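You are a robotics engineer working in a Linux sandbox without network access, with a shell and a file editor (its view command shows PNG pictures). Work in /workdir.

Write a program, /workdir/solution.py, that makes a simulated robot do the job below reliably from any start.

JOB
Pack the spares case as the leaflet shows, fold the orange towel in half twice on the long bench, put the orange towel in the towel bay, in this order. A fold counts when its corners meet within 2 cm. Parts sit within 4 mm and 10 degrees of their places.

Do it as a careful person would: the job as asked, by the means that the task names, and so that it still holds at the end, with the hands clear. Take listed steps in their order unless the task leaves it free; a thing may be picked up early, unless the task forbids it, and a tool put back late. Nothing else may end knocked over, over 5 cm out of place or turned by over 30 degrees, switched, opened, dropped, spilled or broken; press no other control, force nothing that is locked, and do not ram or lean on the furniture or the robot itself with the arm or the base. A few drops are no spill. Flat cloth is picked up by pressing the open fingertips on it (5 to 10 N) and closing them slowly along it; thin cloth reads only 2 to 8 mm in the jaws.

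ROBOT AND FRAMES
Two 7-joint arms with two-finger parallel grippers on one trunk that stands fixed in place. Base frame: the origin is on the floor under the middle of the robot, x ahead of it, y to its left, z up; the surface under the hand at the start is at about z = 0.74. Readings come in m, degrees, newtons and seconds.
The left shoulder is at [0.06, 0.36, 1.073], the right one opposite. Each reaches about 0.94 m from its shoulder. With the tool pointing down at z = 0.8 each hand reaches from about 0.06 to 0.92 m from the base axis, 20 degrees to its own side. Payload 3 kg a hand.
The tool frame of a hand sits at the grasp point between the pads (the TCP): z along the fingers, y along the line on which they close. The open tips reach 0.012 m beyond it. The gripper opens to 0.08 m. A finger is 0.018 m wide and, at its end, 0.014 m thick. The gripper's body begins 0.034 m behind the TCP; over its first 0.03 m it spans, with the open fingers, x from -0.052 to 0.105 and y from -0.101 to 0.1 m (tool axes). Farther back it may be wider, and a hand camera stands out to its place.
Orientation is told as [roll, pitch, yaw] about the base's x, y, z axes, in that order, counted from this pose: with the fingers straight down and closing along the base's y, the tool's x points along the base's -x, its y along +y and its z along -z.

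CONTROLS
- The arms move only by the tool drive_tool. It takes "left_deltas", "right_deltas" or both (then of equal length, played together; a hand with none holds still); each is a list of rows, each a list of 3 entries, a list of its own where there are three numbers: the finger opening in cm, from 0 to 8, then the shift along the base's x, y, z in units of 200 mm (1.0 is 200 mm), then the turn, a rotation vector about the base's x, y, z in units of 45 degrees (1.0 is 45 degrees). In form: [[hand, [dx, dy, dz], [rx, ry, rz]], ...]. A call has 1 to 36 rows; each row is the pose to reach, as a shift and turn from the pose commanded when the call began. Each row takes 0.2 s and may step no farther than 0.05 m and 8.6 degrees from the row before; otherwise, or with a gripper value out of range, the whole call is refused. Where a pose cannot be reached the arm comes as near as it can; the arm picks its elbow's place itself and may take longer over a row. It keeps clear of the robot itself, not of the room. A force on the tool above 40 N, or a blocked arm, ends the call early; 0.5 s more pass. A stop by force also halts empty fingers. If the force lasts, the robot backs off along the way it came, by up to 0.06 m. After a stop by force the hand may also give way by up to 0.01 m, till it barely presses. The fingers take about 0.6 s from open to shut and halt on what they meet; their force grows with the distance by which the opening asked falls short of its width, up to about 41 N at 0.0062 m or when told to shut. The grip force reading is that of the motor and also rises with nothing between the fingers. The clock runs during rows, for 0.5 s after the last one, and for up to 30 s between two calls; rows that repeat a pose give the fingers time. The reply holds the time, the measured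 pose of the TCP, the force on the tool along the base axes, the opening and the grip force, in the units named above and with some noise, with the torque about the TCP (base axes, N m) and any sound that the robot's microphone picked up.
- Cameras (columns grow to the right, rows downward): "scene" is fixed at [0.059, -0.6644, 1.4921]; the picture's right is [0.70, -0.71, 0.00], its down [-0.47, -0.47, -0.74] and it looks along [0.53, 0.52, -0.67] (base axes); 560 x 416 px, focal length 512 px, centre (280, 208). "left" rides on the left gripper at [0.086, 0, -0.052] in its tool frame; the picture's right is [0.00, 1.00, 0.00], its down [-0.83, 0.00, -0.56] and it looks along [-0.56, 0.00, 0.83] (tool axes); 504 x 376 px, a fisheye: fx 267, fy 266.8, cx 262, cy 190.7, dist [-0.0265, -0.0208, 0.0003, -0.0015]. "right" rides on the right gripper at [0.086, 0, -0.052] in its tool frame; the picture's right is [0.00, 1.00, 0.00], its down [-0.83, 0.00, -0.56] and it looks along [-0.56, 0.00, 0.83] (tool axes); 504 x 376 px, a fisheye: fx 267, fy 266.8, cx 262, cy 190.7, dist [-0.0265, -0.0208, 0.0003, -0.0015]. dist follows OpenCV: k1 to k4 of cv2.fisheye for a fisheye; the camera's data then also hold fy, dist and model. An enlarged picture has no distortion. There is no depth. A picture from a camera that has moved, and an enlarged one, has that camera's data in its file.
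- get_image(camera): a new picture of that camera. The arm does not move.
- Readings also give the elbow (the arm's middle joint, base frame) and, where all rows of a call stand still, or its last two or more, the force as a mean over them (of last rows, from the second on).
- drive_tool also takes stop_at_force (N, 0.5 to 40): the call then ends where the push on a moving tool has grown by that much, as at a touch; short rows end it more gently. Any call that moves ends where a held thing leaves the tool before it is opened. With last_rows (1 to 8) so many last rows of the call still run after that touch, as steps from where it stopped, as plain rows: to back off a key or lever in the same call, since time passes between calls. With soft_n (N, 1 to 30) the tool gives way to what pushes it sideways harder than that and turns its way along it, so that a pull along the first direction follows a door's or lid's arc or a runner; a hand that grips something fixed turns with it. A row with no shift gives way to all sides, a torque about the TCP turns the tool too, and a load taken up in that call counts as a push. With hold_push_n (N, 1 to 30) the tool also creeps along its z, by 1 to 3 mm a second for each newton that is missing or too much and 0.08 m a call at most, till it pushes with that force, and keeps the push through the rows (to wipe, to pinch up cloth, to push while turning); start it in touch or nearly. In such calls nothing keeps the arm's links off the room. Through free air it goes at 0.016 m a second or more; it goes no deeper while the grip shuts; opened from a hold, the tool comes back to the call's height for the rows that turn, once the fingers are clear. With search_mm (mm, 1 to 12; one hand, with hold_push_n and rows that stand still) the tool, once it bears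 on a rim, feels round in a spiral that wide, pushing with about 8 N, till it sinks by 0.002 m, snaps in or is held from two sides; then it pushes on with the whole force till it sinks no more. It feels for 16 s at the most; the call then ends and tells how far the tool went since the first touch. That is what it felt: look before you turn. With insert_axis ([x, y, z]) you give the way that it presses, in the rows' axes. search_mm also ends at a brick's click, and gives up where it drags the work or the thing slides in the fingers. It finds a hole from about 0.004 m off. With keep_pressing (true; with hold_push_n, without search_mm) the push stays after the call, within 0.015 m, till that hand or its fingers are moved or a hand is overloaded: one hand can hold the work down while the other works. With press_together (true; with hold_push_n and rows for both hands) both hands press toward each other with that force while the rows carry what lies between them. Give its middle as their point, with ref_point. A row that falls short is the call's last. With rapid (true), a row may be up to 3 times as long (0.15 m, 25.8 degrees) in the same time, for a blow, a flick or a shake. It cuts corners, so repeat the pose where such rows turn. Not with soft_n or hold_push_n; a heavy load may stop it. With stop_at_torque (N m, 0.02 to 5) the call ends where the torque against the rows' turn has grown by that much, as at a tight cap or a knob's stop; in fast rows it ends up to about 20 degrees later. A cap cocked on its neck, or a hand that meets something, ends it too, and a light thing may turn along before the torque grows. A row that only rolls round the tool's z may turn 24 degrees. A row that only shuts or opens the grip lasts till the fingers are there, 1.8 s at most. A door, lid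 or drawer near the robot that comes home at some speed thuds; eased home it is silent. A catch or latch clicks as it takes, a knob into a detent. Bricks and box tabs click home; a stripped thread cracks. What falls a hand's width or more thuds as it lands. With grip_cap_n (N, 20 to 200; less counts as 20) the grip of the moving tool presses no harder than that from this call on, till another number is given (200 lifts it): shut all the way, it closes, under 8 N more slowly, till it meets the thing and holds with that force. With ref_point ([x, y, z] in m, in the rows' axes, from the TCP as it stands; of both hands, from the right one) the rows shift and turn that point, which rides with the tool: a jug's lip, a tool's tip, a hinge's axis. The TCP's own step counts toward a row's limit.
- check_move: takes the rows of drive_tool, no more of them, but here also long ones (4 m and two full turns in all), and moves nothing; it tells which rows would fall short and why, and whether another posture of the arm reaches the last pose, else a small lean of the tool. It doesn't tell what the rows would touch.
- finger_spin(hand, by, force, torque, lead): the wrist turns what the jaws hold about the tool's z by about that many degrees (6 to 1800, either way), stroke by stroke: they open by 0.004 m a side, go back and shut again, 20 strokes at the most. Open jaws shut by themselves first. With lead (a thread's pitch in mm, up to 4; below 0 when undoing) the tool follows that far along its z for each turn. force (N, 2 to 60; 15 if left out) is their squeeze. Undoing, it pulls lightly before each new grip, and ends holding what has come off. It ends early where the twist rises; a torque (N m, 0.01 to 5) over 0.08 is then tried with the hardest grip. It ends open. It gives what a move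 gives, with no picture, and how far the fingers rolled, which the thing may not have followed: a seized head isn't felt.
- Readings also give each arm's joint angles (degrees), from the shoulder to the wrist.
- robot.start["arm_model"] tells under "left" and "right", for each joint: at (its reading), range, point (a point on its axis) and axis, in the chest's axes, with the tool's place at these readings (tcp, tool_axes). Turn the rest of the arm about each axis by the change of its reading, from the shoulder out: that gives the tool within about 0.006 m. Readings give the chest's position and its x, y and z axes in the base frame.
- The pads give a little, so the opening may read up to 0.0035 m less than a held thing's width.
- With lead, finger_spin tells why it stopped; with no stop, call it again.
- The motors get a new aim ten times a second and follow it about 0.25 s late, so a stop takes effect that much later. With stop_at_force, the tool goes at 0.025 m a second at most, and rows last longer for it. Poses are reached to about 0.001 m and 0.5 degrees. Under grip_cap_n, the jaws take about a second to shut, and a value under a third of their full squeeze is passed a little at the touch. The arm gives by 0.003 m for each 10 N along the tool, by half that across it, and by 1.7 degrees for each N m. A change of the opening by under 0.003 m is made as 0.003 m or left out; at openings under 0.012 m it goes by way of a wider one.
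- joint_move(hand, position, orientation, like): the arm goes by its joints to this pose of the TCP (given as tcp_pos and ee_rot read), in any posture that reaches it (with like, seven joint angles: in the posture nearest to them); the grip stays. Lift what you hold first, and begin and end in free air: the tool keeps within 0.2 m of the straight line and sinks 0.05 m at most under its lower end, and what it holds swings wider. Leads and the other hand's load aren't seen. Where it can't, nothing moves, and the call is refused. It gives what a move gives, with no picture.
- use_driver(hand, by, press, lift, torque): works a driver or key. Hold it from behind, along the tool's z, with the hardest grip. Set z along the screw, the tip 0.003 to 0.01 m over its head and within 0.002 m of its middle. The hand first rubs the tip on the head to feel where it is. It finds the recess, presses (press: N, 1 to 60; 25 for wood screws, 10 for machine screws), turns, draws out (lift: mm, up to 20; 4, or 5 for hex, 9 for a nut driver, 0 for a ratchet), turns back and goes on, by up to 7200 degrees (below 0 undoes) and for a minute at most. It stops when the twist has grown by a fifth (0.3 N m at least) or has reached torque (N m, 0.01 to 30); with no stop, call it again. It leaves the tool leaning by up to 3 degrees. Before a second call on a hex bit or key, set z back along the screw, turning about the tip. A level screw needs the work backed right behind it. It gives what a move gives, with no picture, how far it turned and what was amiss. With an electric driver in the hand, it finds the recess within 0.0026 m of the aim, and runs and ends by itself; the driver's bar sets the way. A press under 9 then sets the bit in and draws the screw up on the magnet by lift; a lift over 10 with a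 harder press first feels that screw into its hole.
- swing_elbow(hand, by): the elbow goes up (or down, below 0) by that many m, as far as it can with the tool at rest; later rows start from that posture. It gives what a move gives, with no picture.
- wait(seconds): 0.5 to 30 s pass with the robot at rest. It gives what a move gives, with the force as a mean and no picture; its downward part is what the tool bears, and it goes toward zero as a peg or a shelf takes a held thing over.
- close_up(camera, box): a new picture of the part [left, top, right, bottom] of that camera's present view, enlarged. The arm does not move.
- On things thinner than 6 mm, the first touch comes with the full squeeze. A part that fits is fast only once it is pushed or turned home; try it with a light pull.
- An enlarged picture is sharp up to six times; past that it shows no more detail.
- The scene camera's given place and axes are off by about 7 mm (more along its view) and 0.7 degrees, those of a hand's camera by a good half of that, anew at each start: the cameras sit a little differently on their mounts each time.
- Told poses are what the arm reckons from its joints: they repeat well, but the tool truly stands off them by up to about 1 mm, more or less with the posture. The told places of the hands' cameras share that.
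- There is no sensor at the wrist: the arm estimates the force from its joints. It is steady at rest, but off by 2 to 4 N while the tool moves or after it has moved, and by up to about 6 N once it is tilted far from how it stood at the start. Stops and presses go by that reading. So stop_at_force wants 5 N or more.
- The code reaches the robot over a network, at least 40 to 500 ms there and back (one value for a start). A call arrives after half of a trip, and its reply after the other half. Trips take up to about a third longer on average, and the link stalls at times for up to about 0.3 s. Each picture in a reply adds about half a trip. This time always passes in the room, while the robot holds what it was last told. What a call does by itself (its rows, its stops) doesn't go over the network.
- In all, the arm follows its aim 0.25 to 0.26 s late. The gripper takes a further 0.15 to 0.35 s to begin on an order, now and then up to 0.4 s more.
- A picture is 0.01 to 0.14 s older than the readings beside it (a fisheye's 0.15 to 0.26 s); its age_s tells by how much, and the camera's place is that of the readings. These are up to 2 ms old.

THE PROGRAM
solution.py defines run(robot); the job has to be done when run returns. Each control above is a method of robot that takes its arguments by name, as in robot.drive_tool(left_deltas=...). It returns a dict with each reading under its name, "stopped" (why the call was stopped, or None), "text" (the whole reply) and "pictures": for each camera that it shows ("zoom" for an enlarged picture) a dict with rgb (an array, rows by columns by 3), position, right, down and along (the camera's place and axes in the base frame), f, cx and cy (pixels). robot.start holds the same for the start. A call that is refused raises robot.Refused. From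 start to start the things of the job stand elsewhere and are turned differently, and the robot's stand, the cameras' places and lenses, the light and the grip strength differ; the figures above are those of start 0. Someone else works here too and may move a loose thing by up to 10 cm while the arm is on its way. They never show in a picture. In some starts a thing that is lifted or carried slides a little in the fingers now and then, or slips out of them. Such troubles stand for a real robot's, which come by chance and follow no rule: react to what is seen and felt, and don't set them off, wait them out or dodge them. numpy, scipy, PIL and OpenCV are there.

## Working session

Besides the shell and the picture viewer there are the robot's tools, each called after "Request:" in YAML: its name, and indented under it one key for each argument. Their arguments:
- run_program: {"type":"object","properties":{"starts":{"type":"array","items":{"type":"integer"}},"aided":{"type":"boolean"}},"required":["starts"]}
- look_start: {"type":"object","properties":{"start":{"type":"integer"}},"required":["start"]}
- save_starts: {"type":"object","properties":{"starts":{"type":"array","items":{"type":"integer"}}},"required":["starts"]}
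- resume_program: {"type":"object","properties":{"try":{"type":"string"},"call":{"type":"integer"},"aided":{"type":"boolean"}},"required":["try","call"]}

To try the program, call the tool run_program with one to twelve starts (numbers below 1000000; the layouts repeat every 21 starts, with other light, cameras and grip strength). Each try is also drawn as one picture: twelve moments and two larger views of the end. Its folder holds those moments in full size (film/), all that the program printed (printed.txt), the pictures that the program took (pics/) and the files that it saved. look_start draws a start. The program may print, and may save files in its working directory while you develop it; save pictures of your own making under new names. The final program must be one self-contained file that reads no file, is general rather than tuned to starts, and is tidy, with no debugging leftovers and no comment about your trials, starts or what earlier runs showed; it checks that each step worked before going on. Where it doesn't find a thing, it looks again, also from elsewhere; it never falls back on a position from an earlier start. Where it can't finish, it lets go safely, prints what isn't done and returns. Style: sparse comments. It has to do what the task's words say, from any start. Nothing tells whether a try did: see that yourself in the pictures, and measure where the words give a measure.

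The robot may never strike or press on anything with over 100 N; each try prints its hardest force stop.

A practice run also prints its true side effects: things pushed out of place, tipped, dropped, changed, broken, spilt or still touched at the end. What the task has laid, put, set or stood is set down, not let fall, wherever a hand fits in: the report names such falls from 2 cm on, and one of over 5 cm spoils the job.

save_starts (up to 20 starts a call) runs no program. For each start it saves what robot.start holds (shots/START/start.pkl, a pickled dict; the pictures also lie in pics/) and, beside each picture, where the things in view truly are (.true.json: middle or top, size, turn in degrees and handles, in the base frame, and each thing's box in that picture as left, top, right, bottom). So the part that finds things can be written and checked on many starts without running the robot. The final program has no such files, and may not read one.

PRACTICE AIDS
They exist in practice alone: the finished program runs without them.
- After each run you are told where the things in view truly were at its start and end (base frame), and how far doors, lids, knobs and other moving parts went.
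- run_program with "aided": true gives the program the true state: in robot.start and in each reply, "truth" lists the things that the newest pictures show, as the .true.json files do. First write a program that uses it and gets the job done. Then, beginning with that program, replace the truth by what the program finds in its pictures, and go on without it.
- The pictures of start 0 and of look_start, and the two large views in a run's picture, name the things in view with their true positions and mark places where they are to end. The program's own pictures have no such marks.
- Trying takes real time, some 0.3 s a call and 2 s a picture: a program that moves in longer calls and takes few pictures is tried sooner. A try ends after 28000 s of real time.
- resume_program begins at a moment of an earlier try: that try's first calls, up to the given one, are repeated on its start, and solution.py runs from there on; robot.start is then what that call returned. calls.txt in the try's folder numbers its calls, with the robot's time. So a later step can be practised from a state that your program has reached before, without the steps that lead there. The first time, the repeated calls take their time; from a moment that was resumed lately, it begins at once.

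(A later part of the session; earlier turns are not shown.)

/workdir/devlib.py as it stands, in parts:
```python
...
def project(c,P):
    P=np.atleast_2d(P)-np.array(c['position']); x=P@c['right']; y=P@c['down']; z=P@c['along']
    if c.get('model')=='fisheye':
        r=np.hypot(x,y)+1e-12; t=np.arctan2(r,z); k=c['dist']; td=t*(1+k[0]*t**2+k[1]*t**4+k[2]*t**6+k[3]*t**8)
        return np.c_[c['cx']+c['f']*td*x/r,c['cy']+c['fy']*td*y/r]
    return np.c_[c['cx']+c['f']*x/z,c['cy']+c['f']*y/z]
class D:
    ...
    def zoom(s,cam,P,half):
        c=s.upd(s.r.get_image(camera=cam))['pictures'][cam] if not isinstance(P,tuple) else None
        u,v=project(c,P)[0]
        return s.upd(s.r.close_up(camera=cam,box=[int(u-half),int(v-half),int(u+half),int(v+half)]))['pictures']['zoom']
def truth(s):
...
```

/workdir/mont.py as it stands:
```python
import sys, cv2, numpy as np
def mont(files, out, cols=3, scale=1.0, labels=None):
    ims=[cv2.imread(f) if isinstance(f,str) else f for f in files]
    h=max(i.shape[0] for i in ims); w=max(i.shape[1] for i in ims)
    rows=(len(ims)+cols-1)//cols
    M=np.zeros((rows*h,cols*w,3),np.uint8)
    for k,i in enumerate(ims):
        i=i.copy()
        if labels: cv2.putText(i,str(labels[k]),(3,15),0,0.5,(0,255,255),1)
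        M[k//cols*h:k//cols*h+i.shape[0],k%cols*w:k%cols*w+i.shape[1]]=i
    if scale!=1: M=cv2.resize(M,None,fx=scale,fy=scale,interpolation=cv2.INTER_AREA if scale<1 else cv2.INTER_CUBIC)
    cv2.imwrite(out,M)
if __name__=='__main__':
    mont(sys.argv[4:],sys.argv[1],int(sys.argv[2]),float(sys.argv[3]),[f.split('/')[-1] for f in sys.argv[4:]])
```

View /workdir/tmp/a.png

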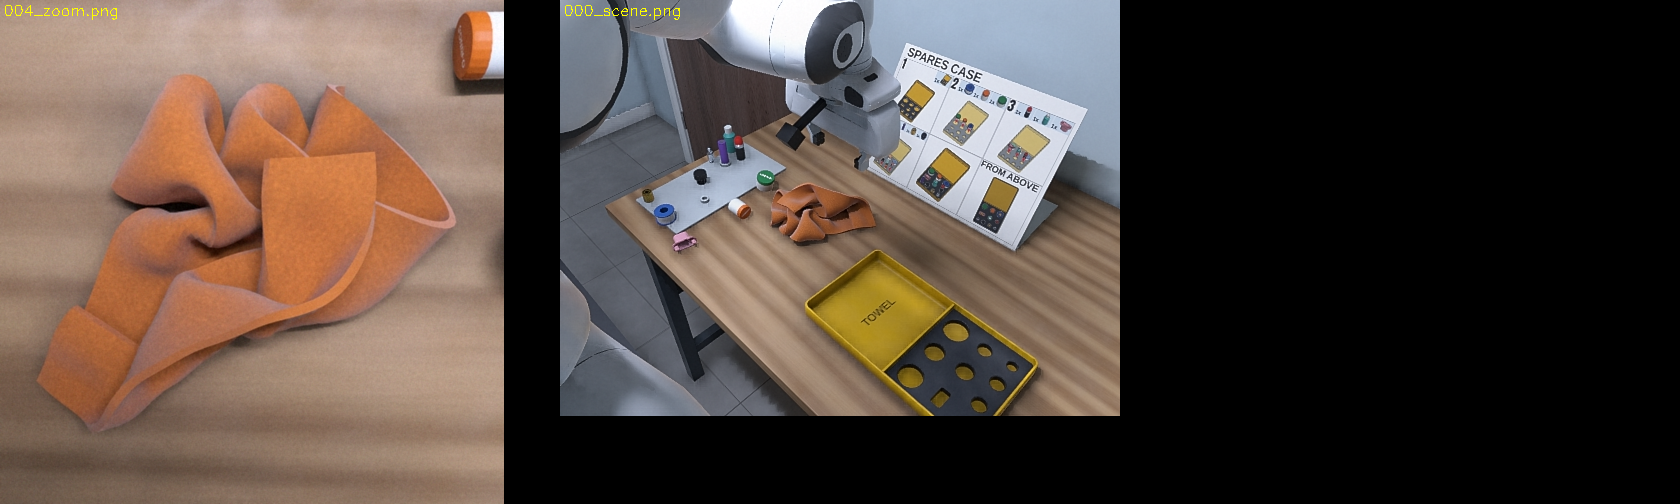

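```bash
cd /workdir; python3 - <<'E'
s=open('devlib.py').read()
s=s.replace("        u,v=project(c,P)[0]\n","        u,v=project(c,P)[0]; H,W=c['rgb'].shape[:2]; u=np.clip(u,half,W-half); v=np.clip(v,half,H-half)\n")
open('devlib.py','w').write(s)
E
```

```text
(no output)
```

Request:
run_program:
  starts: [0]
  aided: true

```text
start 0: the program ran to its end; ended at 42 s after 29 calls; force stops 0; side effects: none; picture: runs/009_start0/film.png
truly, at the start (base frame, m): yellow spares case middle [0.506, -0.4, 0.755], turned -1.0 degrees; green grease pot middle [0.593, 0.103, 0.76], turned -63.0 degrees; orange seal pot middle [0.496, 0.073, 0.755], turned -178.0 degrees; blue line spool middle [0.37, 0.164, 0.761], turned -5.0 degrees; teal defog bottle middle [0.621, 0.272, 0.782], turned 169.0 degrees; marker beacon middle [0.616, 0.227, 0.779], turned -56.0 degrees; black valve stopper middle [0.495, 0.216, 0.763], turned 56.0 degrees; brass valve insert middle [0.377, 0.246, 0.76], turned 164.0 degrees; pink mouthpiece middle [0.357, 0.077, 0.751], turned -14.0 degrees; purple torch battery middle [0.576, 0.235, 0.78], turned -88.0 degrees; inflator nipple middle [0.557, 0.266, 0.769], turned 177.0 degrees; orange towel middle [0.594, -0.051, 0.761], its own corners [[0.564, -0.093, 0.743], [0.515, -0.004, 0.743], [0.549, 0.007, 0.78], [0.673, -0.165, 0.743]], 29% lying open; long bench top [0.699, -0.64, 0.74], turned -90.0 degrees; towel bay top [0.508, -0.318, 0.745], turned -1.0 degrees; spares board middle [0.513, 0.195, 0.748], turned -88.0 degrees; spares leaflet middle [0.906, -0.201, 0.873], turned -89.0 degrees
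truly, at the end (base frame, m): yellow spares case middle [0.506, -0.4, 0.755], turned -1.0 degrees; green grease pot middle [0.593, 0.103, 0.76], turned -63.0 degrees; orange seal pot middle [0.496, 0.073, 0.755], turned -178.0 degrees; blue line spool middle [0.37, 0.164, 0.761], turned -5.0 degrees; teal defog bottle middle [0.621, 0.272, 0.782], turned 169.0 degrees; marker beacon middle [0.616, 0.227, 0.779], turned -56.0 degrees; black valve stopper middle [0.495, 0.216, 0.763], turned 56.0 degrees; brass valve insert middle [0.377, 0.246, 0.76], turned 164.0 degrees; pink mouthpiece middle [0.357, 0.077, 0.751], turned -14.0 degrees; purple torch battery middle [0.576, 0.235, 0.78], turned -88.0 degrees; inflator nipple middle [0.557, 0.266, 0.769], turned 177.0 degrees; orange towel middle [0.489, -0.056, 0.748], its own corners [[0.458, 0.028, 0.743], [0.645, -0.096, 0.745], [0.573, 0.071, 0.749], [0.311, -0.011, 0.743]], 60% lying open; long bench top [0.699, -0.64, 0.74], turned -90.0 degrees; towel bay top [0.508, -0.318, 0.745], turned -1.0 degrees; spares board middle [0.513, 0.195, 0.748], turned -88.0 degrees
```

```bash
cd /workdir; R=runs/009_start0; tail -n +22 $R/log.txt | cut -c1-210  | grep -v "^left_\|joint\|chest\|elbow"; python3 mont.py tmp/a.png 3 1 $(ls $R/pics/*zoom.png | tail -3) $(ls $R/pics/*scene.png | tail -2)
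```

```text
right_grip_force: 10.4
move right [ 0.66  -0.143  0.85 ] -> [0.6586, -0.1442, 0.8453] [0.2, 0.1, 30.0] [1.8, -2.2, -0.6] 0.0043 7.9 None 19.6
move right [ 0.58 -0.05  1.  ] -> [0.5802, -0.0504, 1.0003] [-0.3, 0.1, 0.0] [-0.4, -1.8, -1.5] 0.0043 7.1 None 21.5
move right [ 0.58 -0.05  1.22] -> [0.5806, -0.0495, 1.2197] [0.1, 0.1, 0.0] [0.9, -2.6, -0.3] 0.0043 6.6 None 23.1
hang [[0.576, 0.054, 1.013], [0.551, -0.063, 0.843], [0.598, 0.056, 0.969], [0.573, -0.06, 1.189]] 0.16 1.218 34.7
move left [0.58   0.3007 1.1154] -> [0.5803, 0.3003, 1.1161] [0.0, -40.1, -90.1] [0.7, -0.3, 1.4] 0.0799 0.1 None 26.6
hang [[0.566, 0.052, 1.011], [0.556, -0.077, 0.844], [0.607, 0.045, 0.964], [0.573, -0.06, 1.19]] 0.16 1.218 42.4
move left [0.45 0.35 1.05] -> [0.4497, 0.3505, 1.0496] [0.2, 0.1, 0.4] [0.2, -1.3, 0.6] 0.0799 0.0 None 30.2
move right [ 0.74 -0.05  1.16] -> [0.7389, -0.0503, 1.1595] [0.1, -0.3, -0.1] [1.8, -3.4, -0.5] 0.0043 7.4 None 32.2
move right [ 0.7  -0.05  1.05] -> [0.7003, -0.0497, 1.051] [0.0, -0.1, 0.1] [0.4, -2.1, 0.9] 0.0043 7.2 None 33.8
move right [ 0.35 -0.05  0.78] -> [0.3505, -0.0503, 0.78] [-0.1, 0.0, 0.1] [0.4, -1.5, 0.0] 0.0043 7.4 None 36.4
laid [[0.458, 0.028, 0.743], [0.645, -0.096, 0.745], [0.573, 0.071, 0.749], [0.353, -0.063, 0.758]] 0.56 0.778 58.0
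move right [ 0.35 -0.05  0.78] -> [0.3499, -0.0497, 0.7795] [-0.1, 0.1, 0.1] [0.1, -0.7, -0.5] 0.0403 0.1 None 37.5
move right [ 0.35 -0.05  0.9 ] -> [0.3503, -0.0504, 0.8999] [0.4, 0.1, -0.4] [-1.1, -2.3, -2.0] 0.0799 0.0 None 38.9
move right [ 0.55 -0.05  1.1 ] -> [0.5493, -0.0499, 1.1001] [-0.2, 25.2, 0.1] [1.1, -2.1, -1.3] 0.0799 0.0 None 41.1
laid [[0.458, 0.028, 0.743], [0.645, -0.096, 0.745], [0.573, 0.071, 0.749], [0.311, -0.011, 0.743]] 0.6 0.767 64.7
```

View /workdir/tmp/a.png

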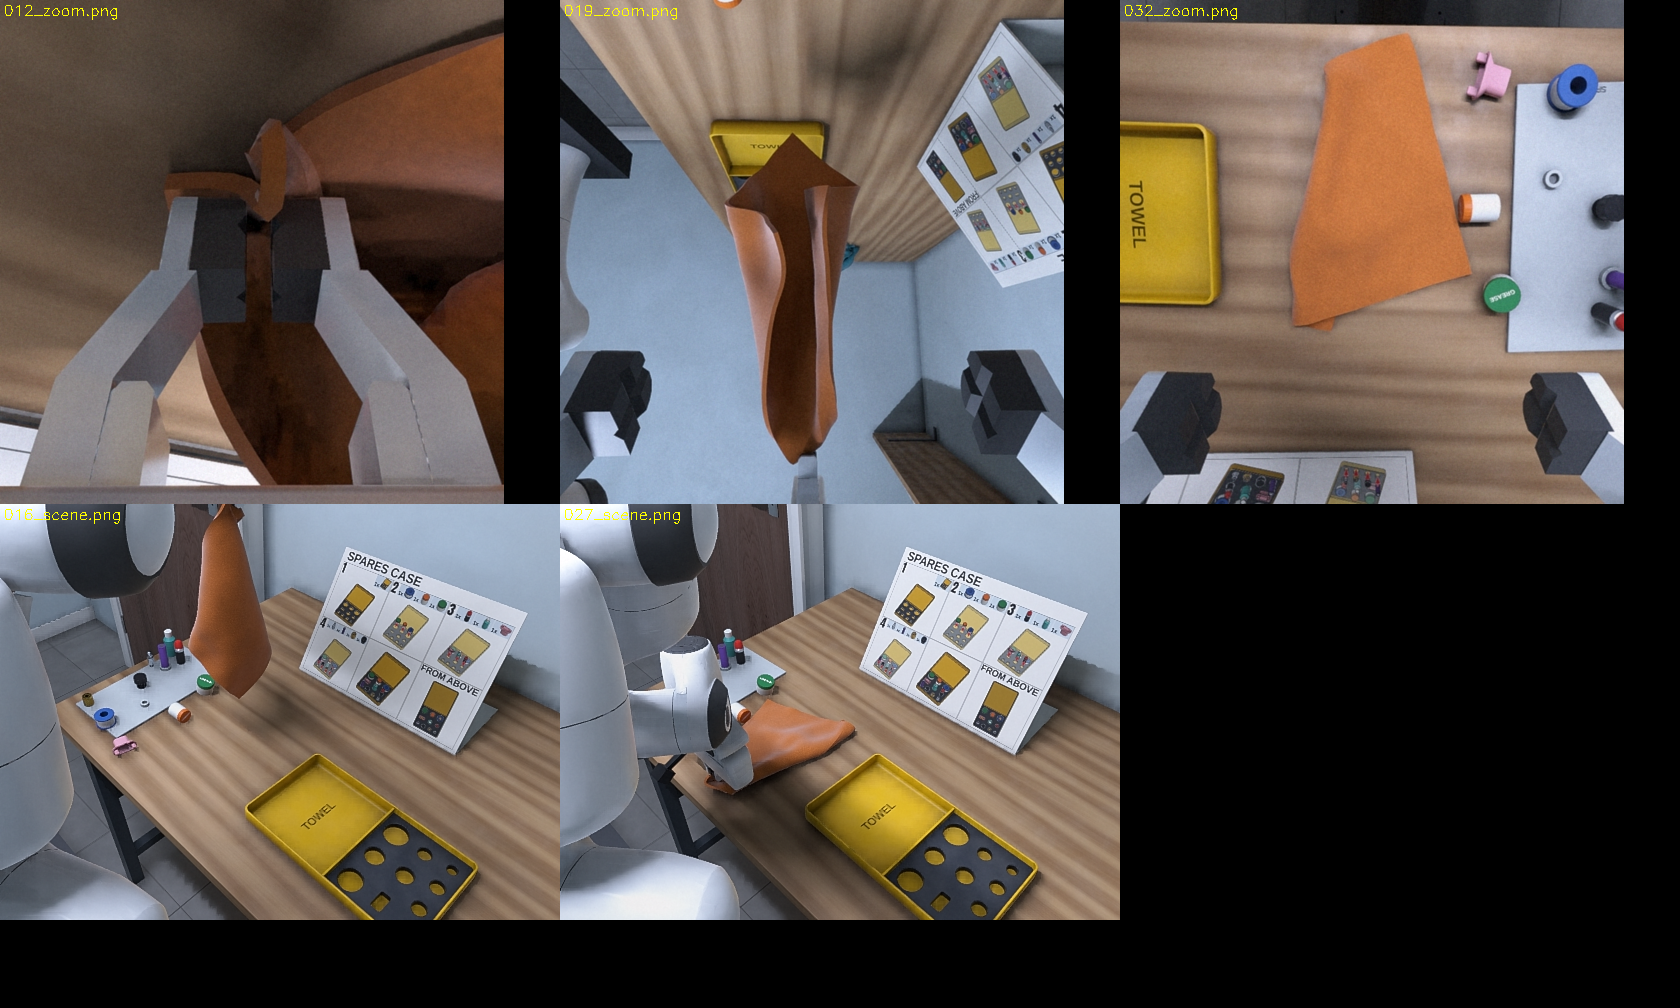

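```bash
cd /workdir
mkdir -p src; cat > src/00_core.py <<'E'
"""Pack the spares case, fold the orange towel twice and lay it in the towel bay."""
import itertools

import cv2
import numpy as np
from scipy import ndimage
from scipy.optimize import least_squares, minimize
from scipy.spatial.transform import Rotation

BENCH = 0.74
UP = np.array([0.0, 0.0, 1.0])
DOWNWARD = np.diag([-1.0, 1.0, -1.0])
SIDE = {"left": 1, "right": -1}
OTHER = {"left": "right", "right": "left"}
LENS = np.array([0.086, 0.0, -0.052])
TIP = 0.012


class Trouble(Exception):
    """A step did not come off."""


# ---------------------------------------------------------------- geometry

def unit(v):
    v = np.asarray(v, float)
    return v / (np.linalg.norm(v, axis=-1, keepdims=True) + 1e-12)


def norm(v):
    return np.linalg.norm(v, axis=-1)


def wrap(degrees):
    return (degrees + 180.0) % 360.0 - 180.0


def turn(vector):
    return Rotation.from_rotvec(vector).as_matrix()


def spin(degrees):
    c, s = np.cos(np.radians(degrees)), np.sin(np.radians(degrees))
    return np.array([[c, -s, 0], [s, c, 0], [0, 0, 1.0]])


def lean(degrees):
    c, s = np.cos(np.radians(degrees)), np.sin(np.radians(degrees))
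    return np.array([[c, 0, s], [0, 1.0, 0], [-s, 0, c]])


def tool(yaw, pitch=0.0):
    """Tool axes; a positive pitch raises the camera's side."""
    return spin(yaw) @ lean(pitch) @ DOWNWARD


def heading(v):
    return np.degrees(np.arctan2(v[1], v[0]))


def bearing(degrees):
    return spin(degrees)[:, 0]


def at(xy, z):
    return np.array([xy[0], xy[1], z], float)


def angle(a, b):
    return np.degrees(np.arccos(np.clip(np.sum(unit(a) * unit(b), -1), -1, 1)))


def swing(a, b):
    """The rotation vector of the shortest turn from direction a to b."""
    axis = np.cross(a, b)
    if norm(axis) < 1e-9:
        axis = np.cross(a, [0.6, 0.8, 0.0])
    return unit(axis) * np.radians(angle(a, b))


def turn_between(Ra, Rb):
    return Rotation.from_matrix(Rb @ Ra.T).as_rotvec()


def yaw_and_tilt(R):
    tilt = swing(-UP, R[:, 2])
    return heading(-(turn(-tilt) @ R)[:, 0]), tilt


# ---------------------------------------------------------------- pictures

class View:
    """A picture with the place of its camera."""

    def __init__(self, data, mount=np.zeros(6)):
        self.data = data
        self.rgb = np.ascontiguousarray(data["rgb"])
        self.shape = self.rgb.shape[:2]
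        self.focal = np.array([data["f"], data.get("fy", data["f"])], float)
        self.centre = np.array([data["cx"], data["cy"]], float) - 0.5
        self.dist = data["dist"] if data.get("model") == "fisheye" else None
        u, _, vt = np.linalg.svd(np.array([data["right"], data["down"], data["along"]], float).T)
        self.told = np.array(data["position"], float), u @ vt
        self.hidden = np.zeros(self.shape, bool)
        self.maps = {}
        self.remount(mount)

    def remount(self, mount):
        position, axes = self.told
        self.eye = position + axes @ mount[:3]
        self.axes = axes @ turn(mount[3:])

    def project(self, points):
        c = (np.asarray(points) - self.eye) @ self.axes
        if self.dist is None:
            return self.centre + self.focal * c[..., :2] / np.maximum(c[..., 2:], 1e-3)
        r = np.hypot(c[..., 0], c[..., 1]) + 1e-12
        t = np.minimum(np.arctan2(r, c[..., 2]), 1.4)
        bent = t * (1 + sum(k * t ** (2 * i + 2) for i, k in enumerate(self.dist)))
        return self.centre + self.focal * c[..., :2] * (bent / r)[..., None]

    def inside(self, pixels, border=0):
        return ((pixels >= border) & (pixels <= np.array(self.shape[::-1]) - 1 - border)).all(-1)

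    def sample(self, image, pixels):
        flat = np.float32(pixels).reshape(-1, pixels.shape[-2], 2)
        got = cv2.remap(image, flat, None, cv2.INTER_LINEAR)
        return got.reshape(pixels.shape[:-1] + image.shape[2:])

    def sees(self, pixels, border=2):
        return self.inside(pixels, border) & (self.sample(self.hidden.view(np.uint8), pixels) == 0)


# ---------------------------------------------------------------- the arms

def box_corners(low, high):
    return np.array(list(itertools.product(*zip(low, high))))


def hand_boxes(opening):
    """The gripper as boxes (low corner, high corner) in the tool frame; the four of the fingers come first."""
    g = opening / 2
    return np.array([
        [[-0.009, g, -0.012], [0.009, g + 0.0155, TIP]],
        [[-0.009, -g - 0.0155, -0.012], [0.009, -g, TIP]],
        [[-0.011, g + 0.004, -0.036], [0.011, g + 0.027, -0.010]],
        [[-0.011, -g - 0.027, -0.036], [0.011, -g - 0.004, -0.010]],
        [[-0.021, -0.103, -0.070], [0.021, 0.103, -0.034]],
        [[-0.032, -0.105, -0.130], [0.032, 0.105, -0.065]],
        [[-0.052, -0.018, -0.086], [-0.020, 0.018, -0.044]],
        [[0.076, -0.016, -0.087], [0.101, 0.016, -0.054]],
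        [[0.076, -0.016, -0.087], [0.113, 0.016, -0.068]],
        [[0.020, -0.008, -0.102], [0.085, 0.008, -0.070]],
        [[-0.050, -0.050, -0.290], [0.050, 0.050, -0.110]],
        [[-0.066, -0.090, -0.160], [0.066, 0.090, -0.115]],
    ])


def posture(hand, p, R):
    """Wrist, elbow and joints 5 to 7 of an arm with its elbow up, for stacks of tool poses."""
    shoulder = np.array([0.06, 0.36 * SIDE[hand], 1.073])
    upper, fore = 0.3266, 0.3928
    z = R[..., 2]
    flange = p - 0.207 * z
    out = unit((flange - shoulder) * [1, 1, 0])
    offset = unit(np.cross(z, np.cross(out, UP)))
    for _ in range(8):
        wrist = flange - 0.088 * offset
        span = norm(wrist - shoulder)
        line = unit(wrist - shoulder)
        across = unit(np.cross(UP, line))
        over = np.cross(line, across)
        s = np.clip(span, 0.1, upper + fore - 1e-3)
        a = np.arccos((upper ** 2 + s ** 2 - fore ** 2) / (2 * upper * s))[..., None]
        b = np.arccos((fore ** 2 + s ** 2 - upper ** 2) / (2 * fore * s))[..., None] + 0.2116
        forearm = np.cos(b) * line - np.sin(b) * over
        offset = unit(offset + unit(forearm - np.sum(forearm * z, -1, keepdims=True) * z))
    elbow = shoulder + upper * (np.cos(a) * line + np.sin(a) * over)
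    hinge = np.cross(offset, z)
    q7 = np.degrees(np.arctan2(np.sum(offset * R[..., 1], -1), -np.sum(offset * R[..., 0], -1)))
    return wrist, elbow, span, angle(hinge, across), angle(forearm, z), wrap(SIDE[hand] * -q7 + 45) - 45


def strain(hand, p, R):
    """How awkward tool poses are for an arm: 0 is easy, 1 and more is out of reach."""
    _, _, span, q5, q6, q7 = posture(hand, p, R)
    return np.max([(span - 0.62) / 0.09, (0.36 - span) / 0.09, (q5 - 45) / 55, (40 - q6) / 25, (q6 - 115) / 40,
                   (np.abs(q7 + 45) - 115) / 42, 0 * span], axis=0)


class Rig:
    """The robot's controls in terms of poses in the base frame."""

    def __init__(self, robot):
        self.robot = robot
        self.now = robot.start
        self.asked = {hand: 0.08 for hand in SIDE}
        self.mount = {hand: np.zeros(6) for hand in SIDE}
        self.lens = {}
        for hand in SIDE:
            data = robot.start["pictures"][hand]
            p, R = self.pose(hand)
            local = {key: R.T @ data[key] for key in ("right", "down", "along")}
            self.lens[hand] = View({**data, **local, "position": R.T @ (data["position"] - p)})

    def pose(self, hand):
        R = Rotation.from_euler("xyz", self.now[hand + "_ee_rot"], degrees=True).as_matrix() @ DOWNWARD
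        return np.array(self.now[hand + "_tcp_pos"], float), R

    def opening(self, hand):
        return self.now[hand + "_opening"]

    def wait(self, seconds):
        self.now = self.robot.wait(seconds=seconds)

    def route(self, hand, stops, start=None):
        """Poses from the present one through the stops, as a function of 0 to 1 for each leg, with their lengths."""
        legs = []
        p0, R0 = start or self.pose(hand)
        for p1, R1 in stops:
            (yaw0, tilt0), (yaw1, tilt1) = yaw_and_tilt(R0), yaw_and_tilt(R1)
            ways = []
            for sweep in wrap(yaw1 - yaw0) + np.array([0, -360, 360]):
                def leg(t, p0=p0, p1=p1, yaw0=yaw0, sweep=sweep, tilt0=tilt0, tilt1=tilt1):
                    t = np.asarray(t)[:, None]
                    R = turn(tilt0 + t * (tilt1 - tilt0)) @ turn(np.radians(yaw0 + t * sweep) * UP) @ DOWNWARD
                    return p0 + t * (p1 - p0), R
                turning = abs(sweep) + np.degrees(norm(tilt1 - tilt0))
                jump = np.abs(np.diff(posture(hand, *leg(np.linspace(0, 1, 25)))[5])).max()
                ways.append((turning + 1000 * (jump > 180 and turning > 30), leg, turning))
            _, leg, turning = min(ways, key=lambda way: way[0])
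            legs.append((leg, max(norm(p1 - p0) / 0.048, turning / 8.2)))
            p0, R0 = p1, R1
        return legs

    def drive(self, rows, **options):
        """Play rows of (position, axes, opening) for one or both hands; returns why they were stopped, if they were."""
        count = len(next(iter(rows.values())))
        for first in range(0, count, 36):
            deltas = {}
            for hand, poses in rows.items():
                p0, R0 = poses[first - 1][:2] if first else self.pose(hand)
                deltas[hand + "_deltas"] = [
                    [float(np.clip(g * 100, 0, 8)), ((p - p0) / 0.2).tolist(),
                     (np.degrees(turn_between(R0, R)) / 45).tolist()] for p, R, g in poses[first:first + 36]]
                self.asked[hand] = poses[first:first + 36][-1][2]
            self.now = self.robot.drive_tool(**deltas, **options)
            if self.now["stopped"]:
                return self.now["stopped"]
        return None

    def move_both(self, stops, grip=None, pace=1.0, rest=0, **options):
        """Move hands through as many stops each, in step."""
        routes = {hand: self.route(hand, stops[hand]) for hand in stops}
        rows = {hand: [] for hand in stops}
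        for legs in zip(*routes.values()):
            count = int(max(length for _, length in legs) / pace) + 1
            for hand, (leg, _) in zip(stops, legs):
                g = self.asked[hand] if grip is None else grip
                rows[hand] += [(p, R, g) for p, R in zip(*leg(np.arange(1, count + 1) / count))]
        return self.drive({hand: poses + poses[-1:] * rest for hand, poses in rows.items()}, **options)

    def move(self, hand, *stops, **options):
        return self.move_both({hand: stops}, **options)

    def set_grip(self, hands, openings, **options):
        return self.drive({hand: [(*self.pose(hand), g) for g in openings] for hand in hands}, **options)

    def miss(self, hand, p, R):
        """How far the hand is from a pose, in m, with a degree counted as a millimetre."""
        p0, R0 = self.pose(hand)
        return max(norm(p - p0), np.degrees(norm(turn_between(R0, R))) / 1000)

    def look(self, hand, centre=None, radius=None):
        """A picture from a hand's camera: the whole of it, or enlarged about a point."""
        p, R = self.pose(hand)
        if centre is None:
            data = self.robot.get_image(camera=hand)["pictures"][hand]
        else:
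            lens = self.lens[hand]
            local = R.T @ (centre - p)
            half = int(np.clip(lens.focal[0] * np.arctan(radius / norm(local - lens.eye)), 42, 150))
            u, v = np.clip(lens.project(local), half, np.array(lens.shape[::-1]) - half).astype(int).tolist()
            data = self.robot.close_up(camera=hand, box=[u - half, v - half, u + half, v + half])["pictures"]["zoom"]
        view = View(data, self.mount[hand])
        view.hand, view.tool, view.opening = hand, (p, R), self.opening(hand)
        return view
E
cat > build.py <<'E'
import sys,glob
def build(tail=None,out='/workdir/solution.py'):
    s='\n\n'.join(open(f).read().strip('\n')+'\n' for f in sorted(glob.glob('/workdir/src/*.py')))
    open('/workdir/sol.py','w').write(s)
    if tail: s+='\n\n'+open('/workdir/devtail.py').read()+'\n\n'+open(tail).read()
    open(out,'w').write(s)
if __name__=='__main__':
    if len(sys.argv)>1 and sys.argv[1]=='lib': build(None,'/dev/null')
    else: build(sys.argv[1] if len(sys.argv)>1 else None)
E
cat > devtail.py <<'E'
import pickle, time, sys
class Spy:
    """dev: logs calls, keeps truth, pickles views"""
    def __init__(s,r):
        s.r=r; s.start=r.start; s.Refused=r.Refused; s.T={}; s.n=0; s.upd(r.start)
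    def upd(s,r):
        for t in r.get('truth') or []: s.T[t['name']]=t
        return r
    def __getattr__(s,name):
        def f(**kw):
            r=s.upd(getattr(s.r,name)(**kw)); s.n+=1
            if name=='drive_tool':
                o={k:v for k,v in kw.items() if 'deltas' not in k}
                print(s.n,r['time_s'],[(h[0],len(kw[h+'_deltas']),r[h+'_tcp_pos'],r[h+'_ee_rot'],r[h+'_wrist_force'],r[h+'_opening'],r[h+'_grip_force'],r[h+'_joint angles']) for h in SIDE if h+'_deltas' in kw],o,r['stopped'] or '',[l for l in r['text'].split('\n') if 'sound' in l or 'short' in l or 'heard' in l] or '',file=CALLS,flush=True)
            return r
        return f
CALLS=open('drive.txt','w'); LOG=open('log.txt','w'); VIEWS=open('views.pkl','wb'); SPY=[None]; T0=time.time()
def log(*a):
    with np.printoptions(precision=4,suppress=True,linewidth=200): print('[%d]'%SPY[0].n,*a,file=LOG,flush=True)
def spy(robot):
    SPY[0]=Spy(robot); return SPY[0]
_look=Rig.look
def _look2(self,hand,centre=None,radius=None,*a,**k):
    v=_look(self,hand,centre,radius,*a,**k); d=dict(v.data); d['rgb']=cv2.imencode('.jpg',v.rgb,[1,97,cv2.IMWRITE_JPEG_SAMPLING_FACTOR,cv2.IMWRITE_JPEG_SAMPLING_FACTOR_444])[1]
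    v.n=SPY[0].n
    pickle.dump(dict(n=v.n,data=d,hand=hand,tool=v.tool,opening=v.opening,mount=self.mount[hand].copy(),centre=centre,radius=radius,truth=dict(SPY[0].T),by=sys._getframe(1).f_code.co_name),VIEWS); VIEWS.flush()
    return v
Rig.look=_look2
E
cat > exp_collect.py <<'E'
def run(robot):
    robot=spy(robot); rig=Rig(robot)
    rig.move_both({'left':[(np.array([.45,.22,1.13]),tool(0,22))],'right':[(np.array([.5,-.35,1.13]),tool(0,22))]},rest=2)
    for h in SIDE: rig.look(h)
    for g in (.08,.045,.01):
        rig.set_grip(SIDE,[g]*4)
        for h in SIDE:
            p,R=rig.pose(h); rig.look(h,p-R[:,2]*.008,g/2+.028)
    rig.set_grip(SIDE,[.08]*2)
    T=robot.T; b=T['spares board']; B=at(b['centre'],.76); ya=wrap(b['yaw']+90); e=bearing(ya); n=bearing(ya+90)
    c=T['yellow spares case']; C=at(c['centre'],.76)
    def cam(eye,R): return (eye-R@LENS,R)
    L=[cam(B-.2*e+.38*UP,tool(ya,3)),cam(B+.15*n+.36*UP,tool(ya-90,3)),cam(B-.13*n+.36*UP,tool(ya+80,6))]
    az=heading(C-[.06,-.36,0])
    Rr=[cam(C-.2*bearing(az+a)+.3*UP,tool(az+a,-5)) for a in (0,-80,80)]
    Rr[0]=cam(C-.2*bearing(az)+.36*UP,tool(az,0))
    for k in range(3):
        rig.move_both({'left':[L[k]],'right':[Rr[k]]},rest=2) if k<2 else (rig.move('right',Rr[k],rest=2))
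        rig.look('right',C,.2)
        if k==2:
            rig.move('right',cam(C-.12*bearing(az)+.2*UP,tool(az,0)),rest=2)
            rig.look('right',C-.09*bearing(c['yaw']+90),.12)
            rig.move('left',L[k],rest=2)
        for s in (-1,1): rig.look('left',B+s*.12*e,.18)
    rig.move('left',(np.array([.4,.4,1.1]),tool(0)))
    t=T['orange towel']; P=at(t['centre'],.76)
    rig.move('right',cam(P-.13*e+.4*UP,tool(ya,5)),rest=2)
    rig.look('right',P,.2); rig.look('right')
    l=T.get('spares leaflet')
    if l: rig.look('right',np.array(l['centre']),.2)
    log(time.time()-T0)
E
python3 build.py exp_collect.py; python3 -c "
from sol import *
for h,p,e,q in [('left',[0.6757, 0.1616, 1.0535],(0,0),[-1.8,65.2,18.9]),('right',[0.5169, -0.2093, 1.0403],(0,0),[.9,55.4,17.6]),('left',[0.4993, 0.1899, 1.0],(0,34),[8.4,88.7,15.1]),('right',[0.5169, -0.2093, 1.0403],(90,0),'yaw90'),('left',[0.5169, 0.2093, 1.0403],(90,0),'yaw90')]:
    print(posture(h,np.array(p),tool(*e)),q)
"
```

```text
(array([0.59194118, 0.18858999, 1.2605    ]), array([0.22749586, 0.30602699, 1.34813562]), np.float64(0.5894905065023094), np.float64(0.0001148158913431831), np.float64(64.98474590901684), np.float64(17.860744574975485)) [-1.8, 65.2, 18.9]
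(array([ 0.43332849, -0.2368645 ,  1.2473    ]), array([ 0.08891183, -0.35046397,  1.398178  ]), np.float64(0.4300197647647328), np.float64(0.00011467295705689766), np.float64(55.287778806473575), np.float64(18.25417916842528)) [0.9, 55.4, 17.6]
(array([0.54447452, 0.21217961, 1.21921652]), array([0.19632317, 0.31840577, 1.36685961]), np.float64(0.5272055536273476), np.float64(9.392957464692037), np.float64(88.6442797953813), np.float64(14.318315435424097)) [8.4, 88.7, 15.1]
(array([ 0.43332849, -0.2368645 ,  1.2473    ]), array([ 0.08891183, -0.35046397,  1.398178  ]), np.float64(0.4300197647647328), np.float64(0.00011467295705689766), np.float64(55.287778806473575), np.float64(-71.74582083157472)) yaw90
(array([0.43332849, 0.2368645 , 1.2473    ]), array([0.08891183, 0.35046397, 1.398178  ]), np.float64(0.4300197647647328), np.float64(0.00011467295705689766), np.float64(55.287778806473575), np.float64(108.25417916842525)) yaw90
```

Request:
run_program:
  starts: [15,12,1,4,6,10]
  aided: true

```text
start 15: the program ran to its end; ended at 43 s after 33 calls; force stops 0; side effects: none; picture: runs/010_start15/film.png
truly, at the start (base frame, m): yellow spares case middle [0.858, -0.28, 0.755], turned -118.0 degrees; green grease pot middle [0.264, 0.14, 0.761], turned 101.0 degrees; orange seal pot middle [0.45, 0.052, 0.755], turned 46.0 degrees; blue line spool middle [0.537, 0.216, 0.761], turned -76.0 degrees; teal defog bottle middle [0.414, 0.23, 0.782], turned -98.0 degrees; marker beacon middle [0.471, 0.376, 0.771], turned -22.0 degrees; black valve stopper middle [0.33, 0.158, 0.763], turned -45.0 degrees; brass valve insert middle [0.467, 0.163, 0.76], turned -180.0 degrees; pink mouthpiece middle [0.342, 0.11, 0.767], turned -138.0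 degrees; purple torch battery middle [0.4, 0.299, 0.772], turned 90.0 degrees; inflator nipple middle [0.332, 0.228, 0.761], turned 133.0 degrees; orange towel middle [0.683, 0.076, 0.764], its own corners [[0.704, 0.031, 0.743], [0.601, 0.037, 0.753], [0.591, 0.103, 0.771], [0.776, 0.043, 0.748]], 27% lying open; long bench top [1.159, -0.241, 0.74], turned -45.0 degrees; towel bay top [0.931, -0.318, 0.745], turned -118.0 degrees; spares board middle [0.435, 0.209, 0.748], turned -45.0 degrees; spares leaflet middle [0.904, 0.315, 0.873], turned -48.0 degrees
truly, at the end (base frame, m): yellow spares case middle [0.858, -0.28, 0.755], turned -118.0 degrees; green grease pot middle [0.264, 0.14, 0.761], turned 101.0 degrees; orange seal pot middle [0.45, 0.052, 0.755], turned 46.0 degrees; blue line spool middle [0.537, 0.216, 0.761], turned -76.0 degrees; teal defog bottle middle [0.414, 0.23, 0.782], turned -98.0 degrees; marker beacon middle [0.471, 0.376, 0.771], turned -22.0 degrees; black valve stopper middle [0.33, 0.158, 0.763], turned -45.0 degrees; brass valve insert middle [0.467, 0.163, 0.76], turned -180.0 degrees; pink mouthpiece middle [0.342, 0.11, 0.767], turned -138.0 degrees; purple torch battery middle [0.4, 0.299, 0.772], turned 90.0 degrees; inflator nipple middle [0.332, 0.228, 0.761], turned 133.0 degrees; orange towel middle [0.683, 0.076, 0.764], its own corners [[0.704, 0.031, 0.743], [0.601, 0.037, 0.753], [0.591, 0.103, 0.771], [0.776, 0.043, 0.748]], 27% lying open; long bench top [1.159, -0.241, 0.74], turned -45.0 degrees; towel bay top [0.931, -0.318, 0.745], turned -118.0 degrees; spares board middle [0.435, 0.209, 0.748], turned -45.0 degrees

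start 12: the program ran to its end; ended at 34 s after 32 calls; force stops 0; side effects: none; picture: runs/010_start12/film.png
truly, at the start (base frame, m): yellow spares case middle [0.501, -0.447, 0.755], turned 16.0 degrees; green grease pot middle [0.415, 0.239, 0.761], turned -99.0 degrees; orange seal pot middle [0.331, 0.107, 0.768], turned -10.0 degrees; blue line spool middle [0.389, 0.058, 0.759], turned -19.0 degrees; teal defog bottle middle [0.383, 0.119, 0.782], turned 10.0 degrees; marker beacon middle [0.445, 0.033, 0.751], turned -175.0 degrees; black valve stopper middle [0.438, 0.139, 0.763], turned 140.0 degrees; brass valve insert middle [0.593, 0.132, 0.76], turned -153.0 degrees; pink mouthpiece middle [0.519, 0.216, 0.767], turned 2.0 degrees; purple torch battery middle [0.269, 0.164, 0.749], turned 93.0 degrees; inflator nipple middle [0.593, 0.029, 0.748], turned -176.0 degrees; orange towel middle [0.549, -0.131, 0.764], its own corners [[0.534, -0.178, 0.743], [0.465, -0.107, 0.752], [0.5, -0.048, 0.772], [0.589, -0.218, 0.748]], 26% lying open; long bench top [0.649, -0.69, 0.74], turned -90.0 degrees; towel bay top [0.479, -0.368, 0.745], turned 16.0 degrees; spares board middle [0.467, 0.145, 0.748], turned -90.0 degrees
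truly, at the end (base frame, m): yellow spares case middle [0.501, -0.447, 0.755], turned 16.0 degrees; green grease pot middle [0.415, 0.239, 0.761], turned -99.0 degrees; orange seal pot middle [0.331, 0.107, 0.768], turned -10.0 degrees; blue line spool middle [0.389, 0.058, 0.759], turned -19.0 degrees; teal defog bottle middle [0.383, 0.119, 0.782], turned 10.0 degrees; marker beacon middle [0.445, 0.033, 0.751], turned -175.0 degrees; black valve stopper middle [0.438, 0.139, 0.763], turned 140.0 degrees; brass valve insert middle [0.593, 0.132, 0.76], turned -153.0 degrees; pink mouthpiece middle [0.519, 0.216, 0.767], turned 2.0 degrees; purple torch battery middle [0.269, 0.164, 0.749], turned 93.0 degrees; inflator nipple middle [0.593, 0.029, 0.748], turned -176.0 degrees; orange towel middle [0.549, -0.131, 0.764], its own corners [[0.534, -0.178, 0.743], [0.465, -0.107, 0.752], [0.5, -0.048, 0.772], [0.589, -0.218, 0.748]], 26% lying open; long bench top [0.649, -0.69, 0.74], turned -90.0 degrees; towel bay top [0.479, -0.368, 0.745], turned 16.0 degrees; spares board middle [0.467, 0.145, 0.748], turned -90.0 degrees

start 1: the program ran to its end; ended at 36 s after 32 calls; force stops 0; side effects: none; picture: runs/010_start1/film.png
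truly, at the start (base frame, m): yellow spares case middle [0.591, -0.452, 0.755], turned -88.0 degrees; green grease pot middle [0.566, 0.153, 0.764], turned -1.0 degrees; orange seal pot middle [0.564, 0.021, 0.755], turned -2.0 degrees; blue line spool middle [0.392, 0.113, 0.759], turned -48.0 degrees; teal defog bottle middle [0.751, 0.107, 0.754], turned -92.0 degrees; marker beacon middle [0.425, 0.216, 0.779], turned -69.0 degrees; black valve stopper middle [0.691, 0.033, 0.754], turned -153.0 degrees; brass valve insert middle [0.678, 0.244, 0.751], turned 164.0 degrees; pink mouthpiece middle [0.554, 0.218, 0.767], turned 84.0 degrees; purple torch battery middle [0.697, 0.151, 0.78], turned -88.0 degrees; inflator nipple middle [0.545, 0.107, 0.769], turned -176.0 degrees; orange towel middle [0.641, -0.125, 0.761], its own corners [[0.598, -0.162, 0.743], [0.564, -0.066, 0.752], [0.622, -0.03, 0.782], [0.74, -0.242, 0.743]], 37% lying open; long bench top [0.749, -0.69, 0.74], turned -90.0 degrees; towel bay top [0.673, -0.449, 0.745], turned -88.0 degrees; spares board middle [0.555, 0.14, 0.748], turned -90.0 degrees
truly, at the end (base frame, m): yellow spares case middle [0.591, -0.452, 0.755], turned -88.0 degrees; green grease pot middle [0.566, 0.153, 0.764], turned -1.0 degrees; orange seal pot middle [0.564, 0.021, 0.755], turned -2.0 degrees; blue line spool middle [0.392, 0.113, 0.759], turned -48.0 degrees; teal defog bottle middle [0.751, 0.107, 0.754], turned -92.0 degrees; marker beacon middle [0.425, 0.216, 0.779], turned -69.0 degrees; black valve stopper middle [0.691, 0.033, 0.754], turned -153.0 degrees; brass valve insert middle [0.678, 0.244, 0.751], turned 164.0 degrees; pink mouthpiece middle [0.554, 0.218, 0.767], turned 84.0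 degrees; purple torch battery middle [0.697, 0.151, 0.78], turned -88.0 degrees; inflator nipple middle [0.545, 0.107, 0.769], turned -176.0 degrees; orange towel middle [0.641, -0.125, 0.761], its own corners [[0.598, -0.162, 0.743], [0.564, -0.066, 0.752], [0.622, -0.03, 0.782], [0.74, -0.242, 0.743]], 37% lying open; long bench top [0.749, -0.69, 0.74], turned -90.0 degrees; towel bay top [0.673, -0.449, 0.745], turned -88.0 degrees; spares board middle [0.555, 0.14, 0.748], turned -90.0 degrees

start 4: the program ran to its end; ended at 44 s after 33 calls; force stops 0; side effects: none; picture: runs/010_start4/film.png
truly, at the start (base frame, m): yellow spares case middle [0.484, -0.255, 0.755], turned -6.0 degrees; green grease pot middle [0.559, 0.266, 0.764], turned -91.0 degrees; orange seal pot middle [0.476, 0.369, 0.768], turned -180.0 degrees; blue line spool middle [0.345, 0.358, 0.761], turned 172.0 degrees; teal defog bottle middle [0.592, 0.333, 0.782], turned -67.0 degrees; marker beacon middle [0.41, 0.292, 0.779], turned 132.0 degrees; black valve stopper middle [0.446, 0.17, 0.755], turned 89.0 degrees; brass valve insert middle [0.355, 0.253, 0.76], turned -13.0 degrees; pink mouthpiece middle [0.669, 0.214, 0.759], turned 83.0 degrees; purple torch battery middle [0.395, 0.378, 0.78], turned -143.0 degrees; inflator nipple middle [0.545, 0.357, 0.769], turned -75.0 degrees; orange towel middle [0.604, 0.037, 0.763], its own corners [[0.588, -0.006, 0.743], [0.523, 0.066, 0.757], [0.553, 0.125, 0.77], [0.638, -0.052, 0.747]], 27% lying open; long bench top [0.699, -0.54, 0.74], turned -90.0 degrees; towel bay top [0.492, -0.174, 0.745], turned -6.0 degrees; spares board middle [0.496, 0.306, 0.748], turned -91.0 degrees; spares leaflet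 middle [0.933, -0.081, 0.873], turned -99.0 degrees
truly, at the end (base frame, m): yellow spares case middle [0.484, -0.255, 0.755], turned -6.0 degrees; green grease pot middle [0.559, 0.266, 0.764], turned -91.0 degrees; orange seal pot middle [0.476, 0.369, 0.768], turned -180.0 degrees; blue line spool middle [0.345, 0.358, 0.761], turned 172.0 degrees; teal defog bottle middle [0.592, 0.333, 0.782], turned -67.0 degrees; marker beacon middle [0.41, 0.292, 0.779], turned 132.0 degrees; black valve stopper middle [0.446, 0.17, 0.755], turned 89.0 degrees; brass valve insert middle [0.355, 0.253, 0.76], turned -13.0 degrees; pink mouthpiece middle [0.669, 0.214, 0.759], turned 83.0 degrees; purple torch battery middle [0.395, 0.378, 0.78], turned -143.0 degrees; inflator nipple middle [0.545, 0.357, 0.769], turned -75.0 degrees; orange towel middle [0.604, 0.037, 0.763], its own corners [[0.588, -0.006, 0.743], [0.523, 0.066, 0.757], [0.553, 0.125, 0.77], [0.638, -0.052, 0.747]], 27% lying open; long bench top [0.699, -0.54, 0.74], turned -90.0 degrees; towel bay top [0.492, -0.174, 0.745], turned -6.0 degrees; spares board middle [0.496, 0.306, 0.748], turned -91.0 degrees

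start 6: the program ran to its end; ended at 39 s after 33 calls; force stops 0; side effects: none; picture: runs/010_start6/film.png
truly, at the start (base frame, m): yellow spares case middle [0.71, -0.457, 0.755], turned -94.0 degrees; green grease pot middle [0.576, 0.112, 0.764], turned -168.0 degrees; orange seal pot middle [0.464, 0.127, 0.768], turned 103.0 degrees; blue line spool middle [0.614, 0.249, 0.761], turned 80.0 degrees; teal defog bottle middle [0.656, 0.195, 0.782], turned -162.0 degrees; marker beacon middle [0.701, 0.124, 0.779], turned -175.0 degrees; black valve stopper middle [0.393, 0.23, 0.763], turned -3.0 degrees; brass valve insert middle [0.849, 0.189, 0.752], turned 119.0 degrees; pink mouthpiece middle [0.503, 0.284, 0.751], turned -157.0 degrees; purple torch battery middle [0.523, 0.117, 0.78], turned 29.0 degrees; inflator nipple middle [0.392, 0.176, 0.769], turned -3.0 degrees; orange towel middle [0.656, -0.105, 0.758], its own corners [[0.629, -0.163, 0.743], [0.559, -0.087, 0.751], [0.614, -0.01, 0.764], [0.683, -0.156, 0.763]], 37% lying open; long bench top [0.749, -0.64, 0.74], turned -90.0 degrees; towel bay top [0.792, -0.462, 0.745], turned -94.0 degrees; spares board middle [0.546, 0.17, 0.748], turned -88.0 degrees
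truly, at the end (base frame, m): yellow spares case middle [0.71, -0.457, 0.755], turned -94.0 degrees; green grease pot middle [0.576, 0.112, 0.764], turned -168.0 degrees; orange seal pot middle [0.464, 0.127, 0.768], turned 103.0 degrees; blue line spool middle [0.614, 0.249, 0.761], turned 80.0 degrees; teal defog bottle middle [0.656, 0.195, 0.782], turned -162.0 degrees; marker beacon middle [0.701, 0.124, 0.779], turned -175.0 degrees; black valve stopper middle [0.393, 0.23, 0.763], turned -3.0 degrees; brass valve insert middle [0.849, 0.189, 0.752], turned 119.0 degrees; pink mouthpiece middle [0.503, 0.284, 0.751], turned -157.0 degrees; purple torch battery middle [0.523, 0.117, 0.78], turned 29.0 degrees; inflator nipple middle [0.392, 0.176, 0.769], turned -3.0 degrees; orange towel middle [0.656, -0.105, 0.758], its own corners [[0.629, -0.163, 0.743], [0.559, -0.087, 0.751], [0.614, -0.01, 0.764], [0.683, -0.156, 0.763]], 37% lying open; long bench top [0.749, -0.64, 0.74], turned -90.0 degrees; towel bay top [0.792, -0.462, 0.745], turned -94.0 degrees; spares leaflet middle [0.947, -0.065, 0.873], turned -100.0 degrees; spares board middle [0.546, 0.17, 0.748], turned -88.0 degrees

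start 10: the program ran to its end; ended at 41 s after 32 calls; force stops 0; side effects: none; picture: runs/010_start10/film.png
truly, at the start (base frame, m): yellow spares case middle [0.541, -0.5, 0.755], turned 154.0 degrees; green grease pot middle [0.505, 0.188, 0.764], turned -163.0 degrees; orange seal pot middle [0.437, 0.019, 0.755], turned -176.0 degrees; blue line spool middle [0.342, 0.073, 0.759], turned 31.0 degrees; teal defog bottle middle [0.7, 0.202, 0.754], turned -88.0 degrees; marker beacon middle [0.615, 0.135, 0.779], turned 48.0 degrees; black valve stopper middle [0.609, 0.081, 0.763], turned -161.0 degrees; brass valve insert middle [0.557, 0.061, 0.76], turned 10.0 degrees; pink mouthpiece middle [0.576, 0.248, 0.751], turned -174.0 degrees; purple torch battery middle [0.695, 0.066, 0.749], turned -13.0 degrees; inflator nipple middle [0.515, 0.068, 0.769], turned 118.0 degrees; orange towel middle [0.604, -0.104, 0.756], its own corners [[0.584, -0.166, 0.743], [0.504, -0.104, 0.757], [0.556, 0.004, 0.743], [0.736, -0.166, 0.776]], 44% lying open; long bench top [0.699, -0.69, 0.74], turned -90.0 degrees; towel bay top [0.505, -0.573, 0.745], turned 154.0 degrees; spares board middle [0.505, 0.14, 0.748], turned -90.0 degrees
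truly, at the end (base frame, m): yellow spares case middle [0.541, -0.5, 0.755], turned 154.0 degrees; green grease pot middle [0.505, 0.188, 0.764], turned -163.0 degrees; orange seal pot middle [0.437, 0.019, 0.755], turned -176.0 degrees; blue line spool middle [0.342, 0.073, 0.759], turned 31.0 degrees; teal defog bottle middle [0.7, 0.202, 0.754], turned -88.0 degrees; marker beacon middle [0.615, 0.135, 0.779], turned 48.0 degrees; black valve stopper middle [0.609, 0.081, 0.763], turned -161.0 degrees; brass valve insert middle [0.557, 0.061, 0.76], turned 10.0 degrees; pink mouthpiece middle [0.576, 0.248, 0.751], turned -174.0 degrees; purple torch battery middle [0.695, 0.066, 0.749], turned -13.0 degrees; inflator nipple middle [0.515, 0.068, 0.769], turned 118.0 degrees; orange towel middle [0.604, -0.104, 0.756], its own corners [[0.584, -0.166, 0.743], [0.504, -0.104, 0.757], [0.556, 0.004, 0.743], [0.736, -0.166, 0.776]], 44% lying open; long bench top [0.699, -0.69, 0.74], turned -90.0 degrees; towel bay top [0.505, -0.573, 0.745], turned 154.0 degrees; spares board middle [0.505, 0.14, 0.748], turned -90.0 degrees
```

```bash
cd /workdir; cat runs/010*/log.txt; grep -h "short\|stopped" runs/010*/drive.txt | cut -c1-400 | head; cat > dv.py <<'E'
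import pickle, glob, cv2, numpy as np
from mont import mont
import sol
def views(run):
    run=glob.glob('/workdir/runs/'+run+'*')[0] if not run.startswith('/') else run
    out=[]; f=open(run+'/views.pkl','rb')
    while True:
        try: r=pickle.load(f)
        except EOFError: break
        d=r['data']; d['rgb']=cv2.imdecode(d['rgb'],1); v=sol.View(d,r['mount'])
        v.hand,v.tool,v.opening,v.n,v.truth,v.by,v.aim,v.radius=r['hand'],r['tool'],r['opening'],r['n'],r['truth'],r['by'],r['centre'],r['radius']
        out.append(v)
    return out
def bgr(v): return np.ascontiguousarray(v.rgb[:,:,::-1])
E
python3 -c "
from dv import *
V=views('010_start12'); mont([bgr(v) for v in V],'tmp/a.png',6,.55,range(len(V)))"
```

```text
[32] 38.70572090148926
[32] 40.942570209503174
[32] 37.24029326438904
[33] 43.50884532928467
[33] 43.27127456665039
[33] 40.87533211708069
```

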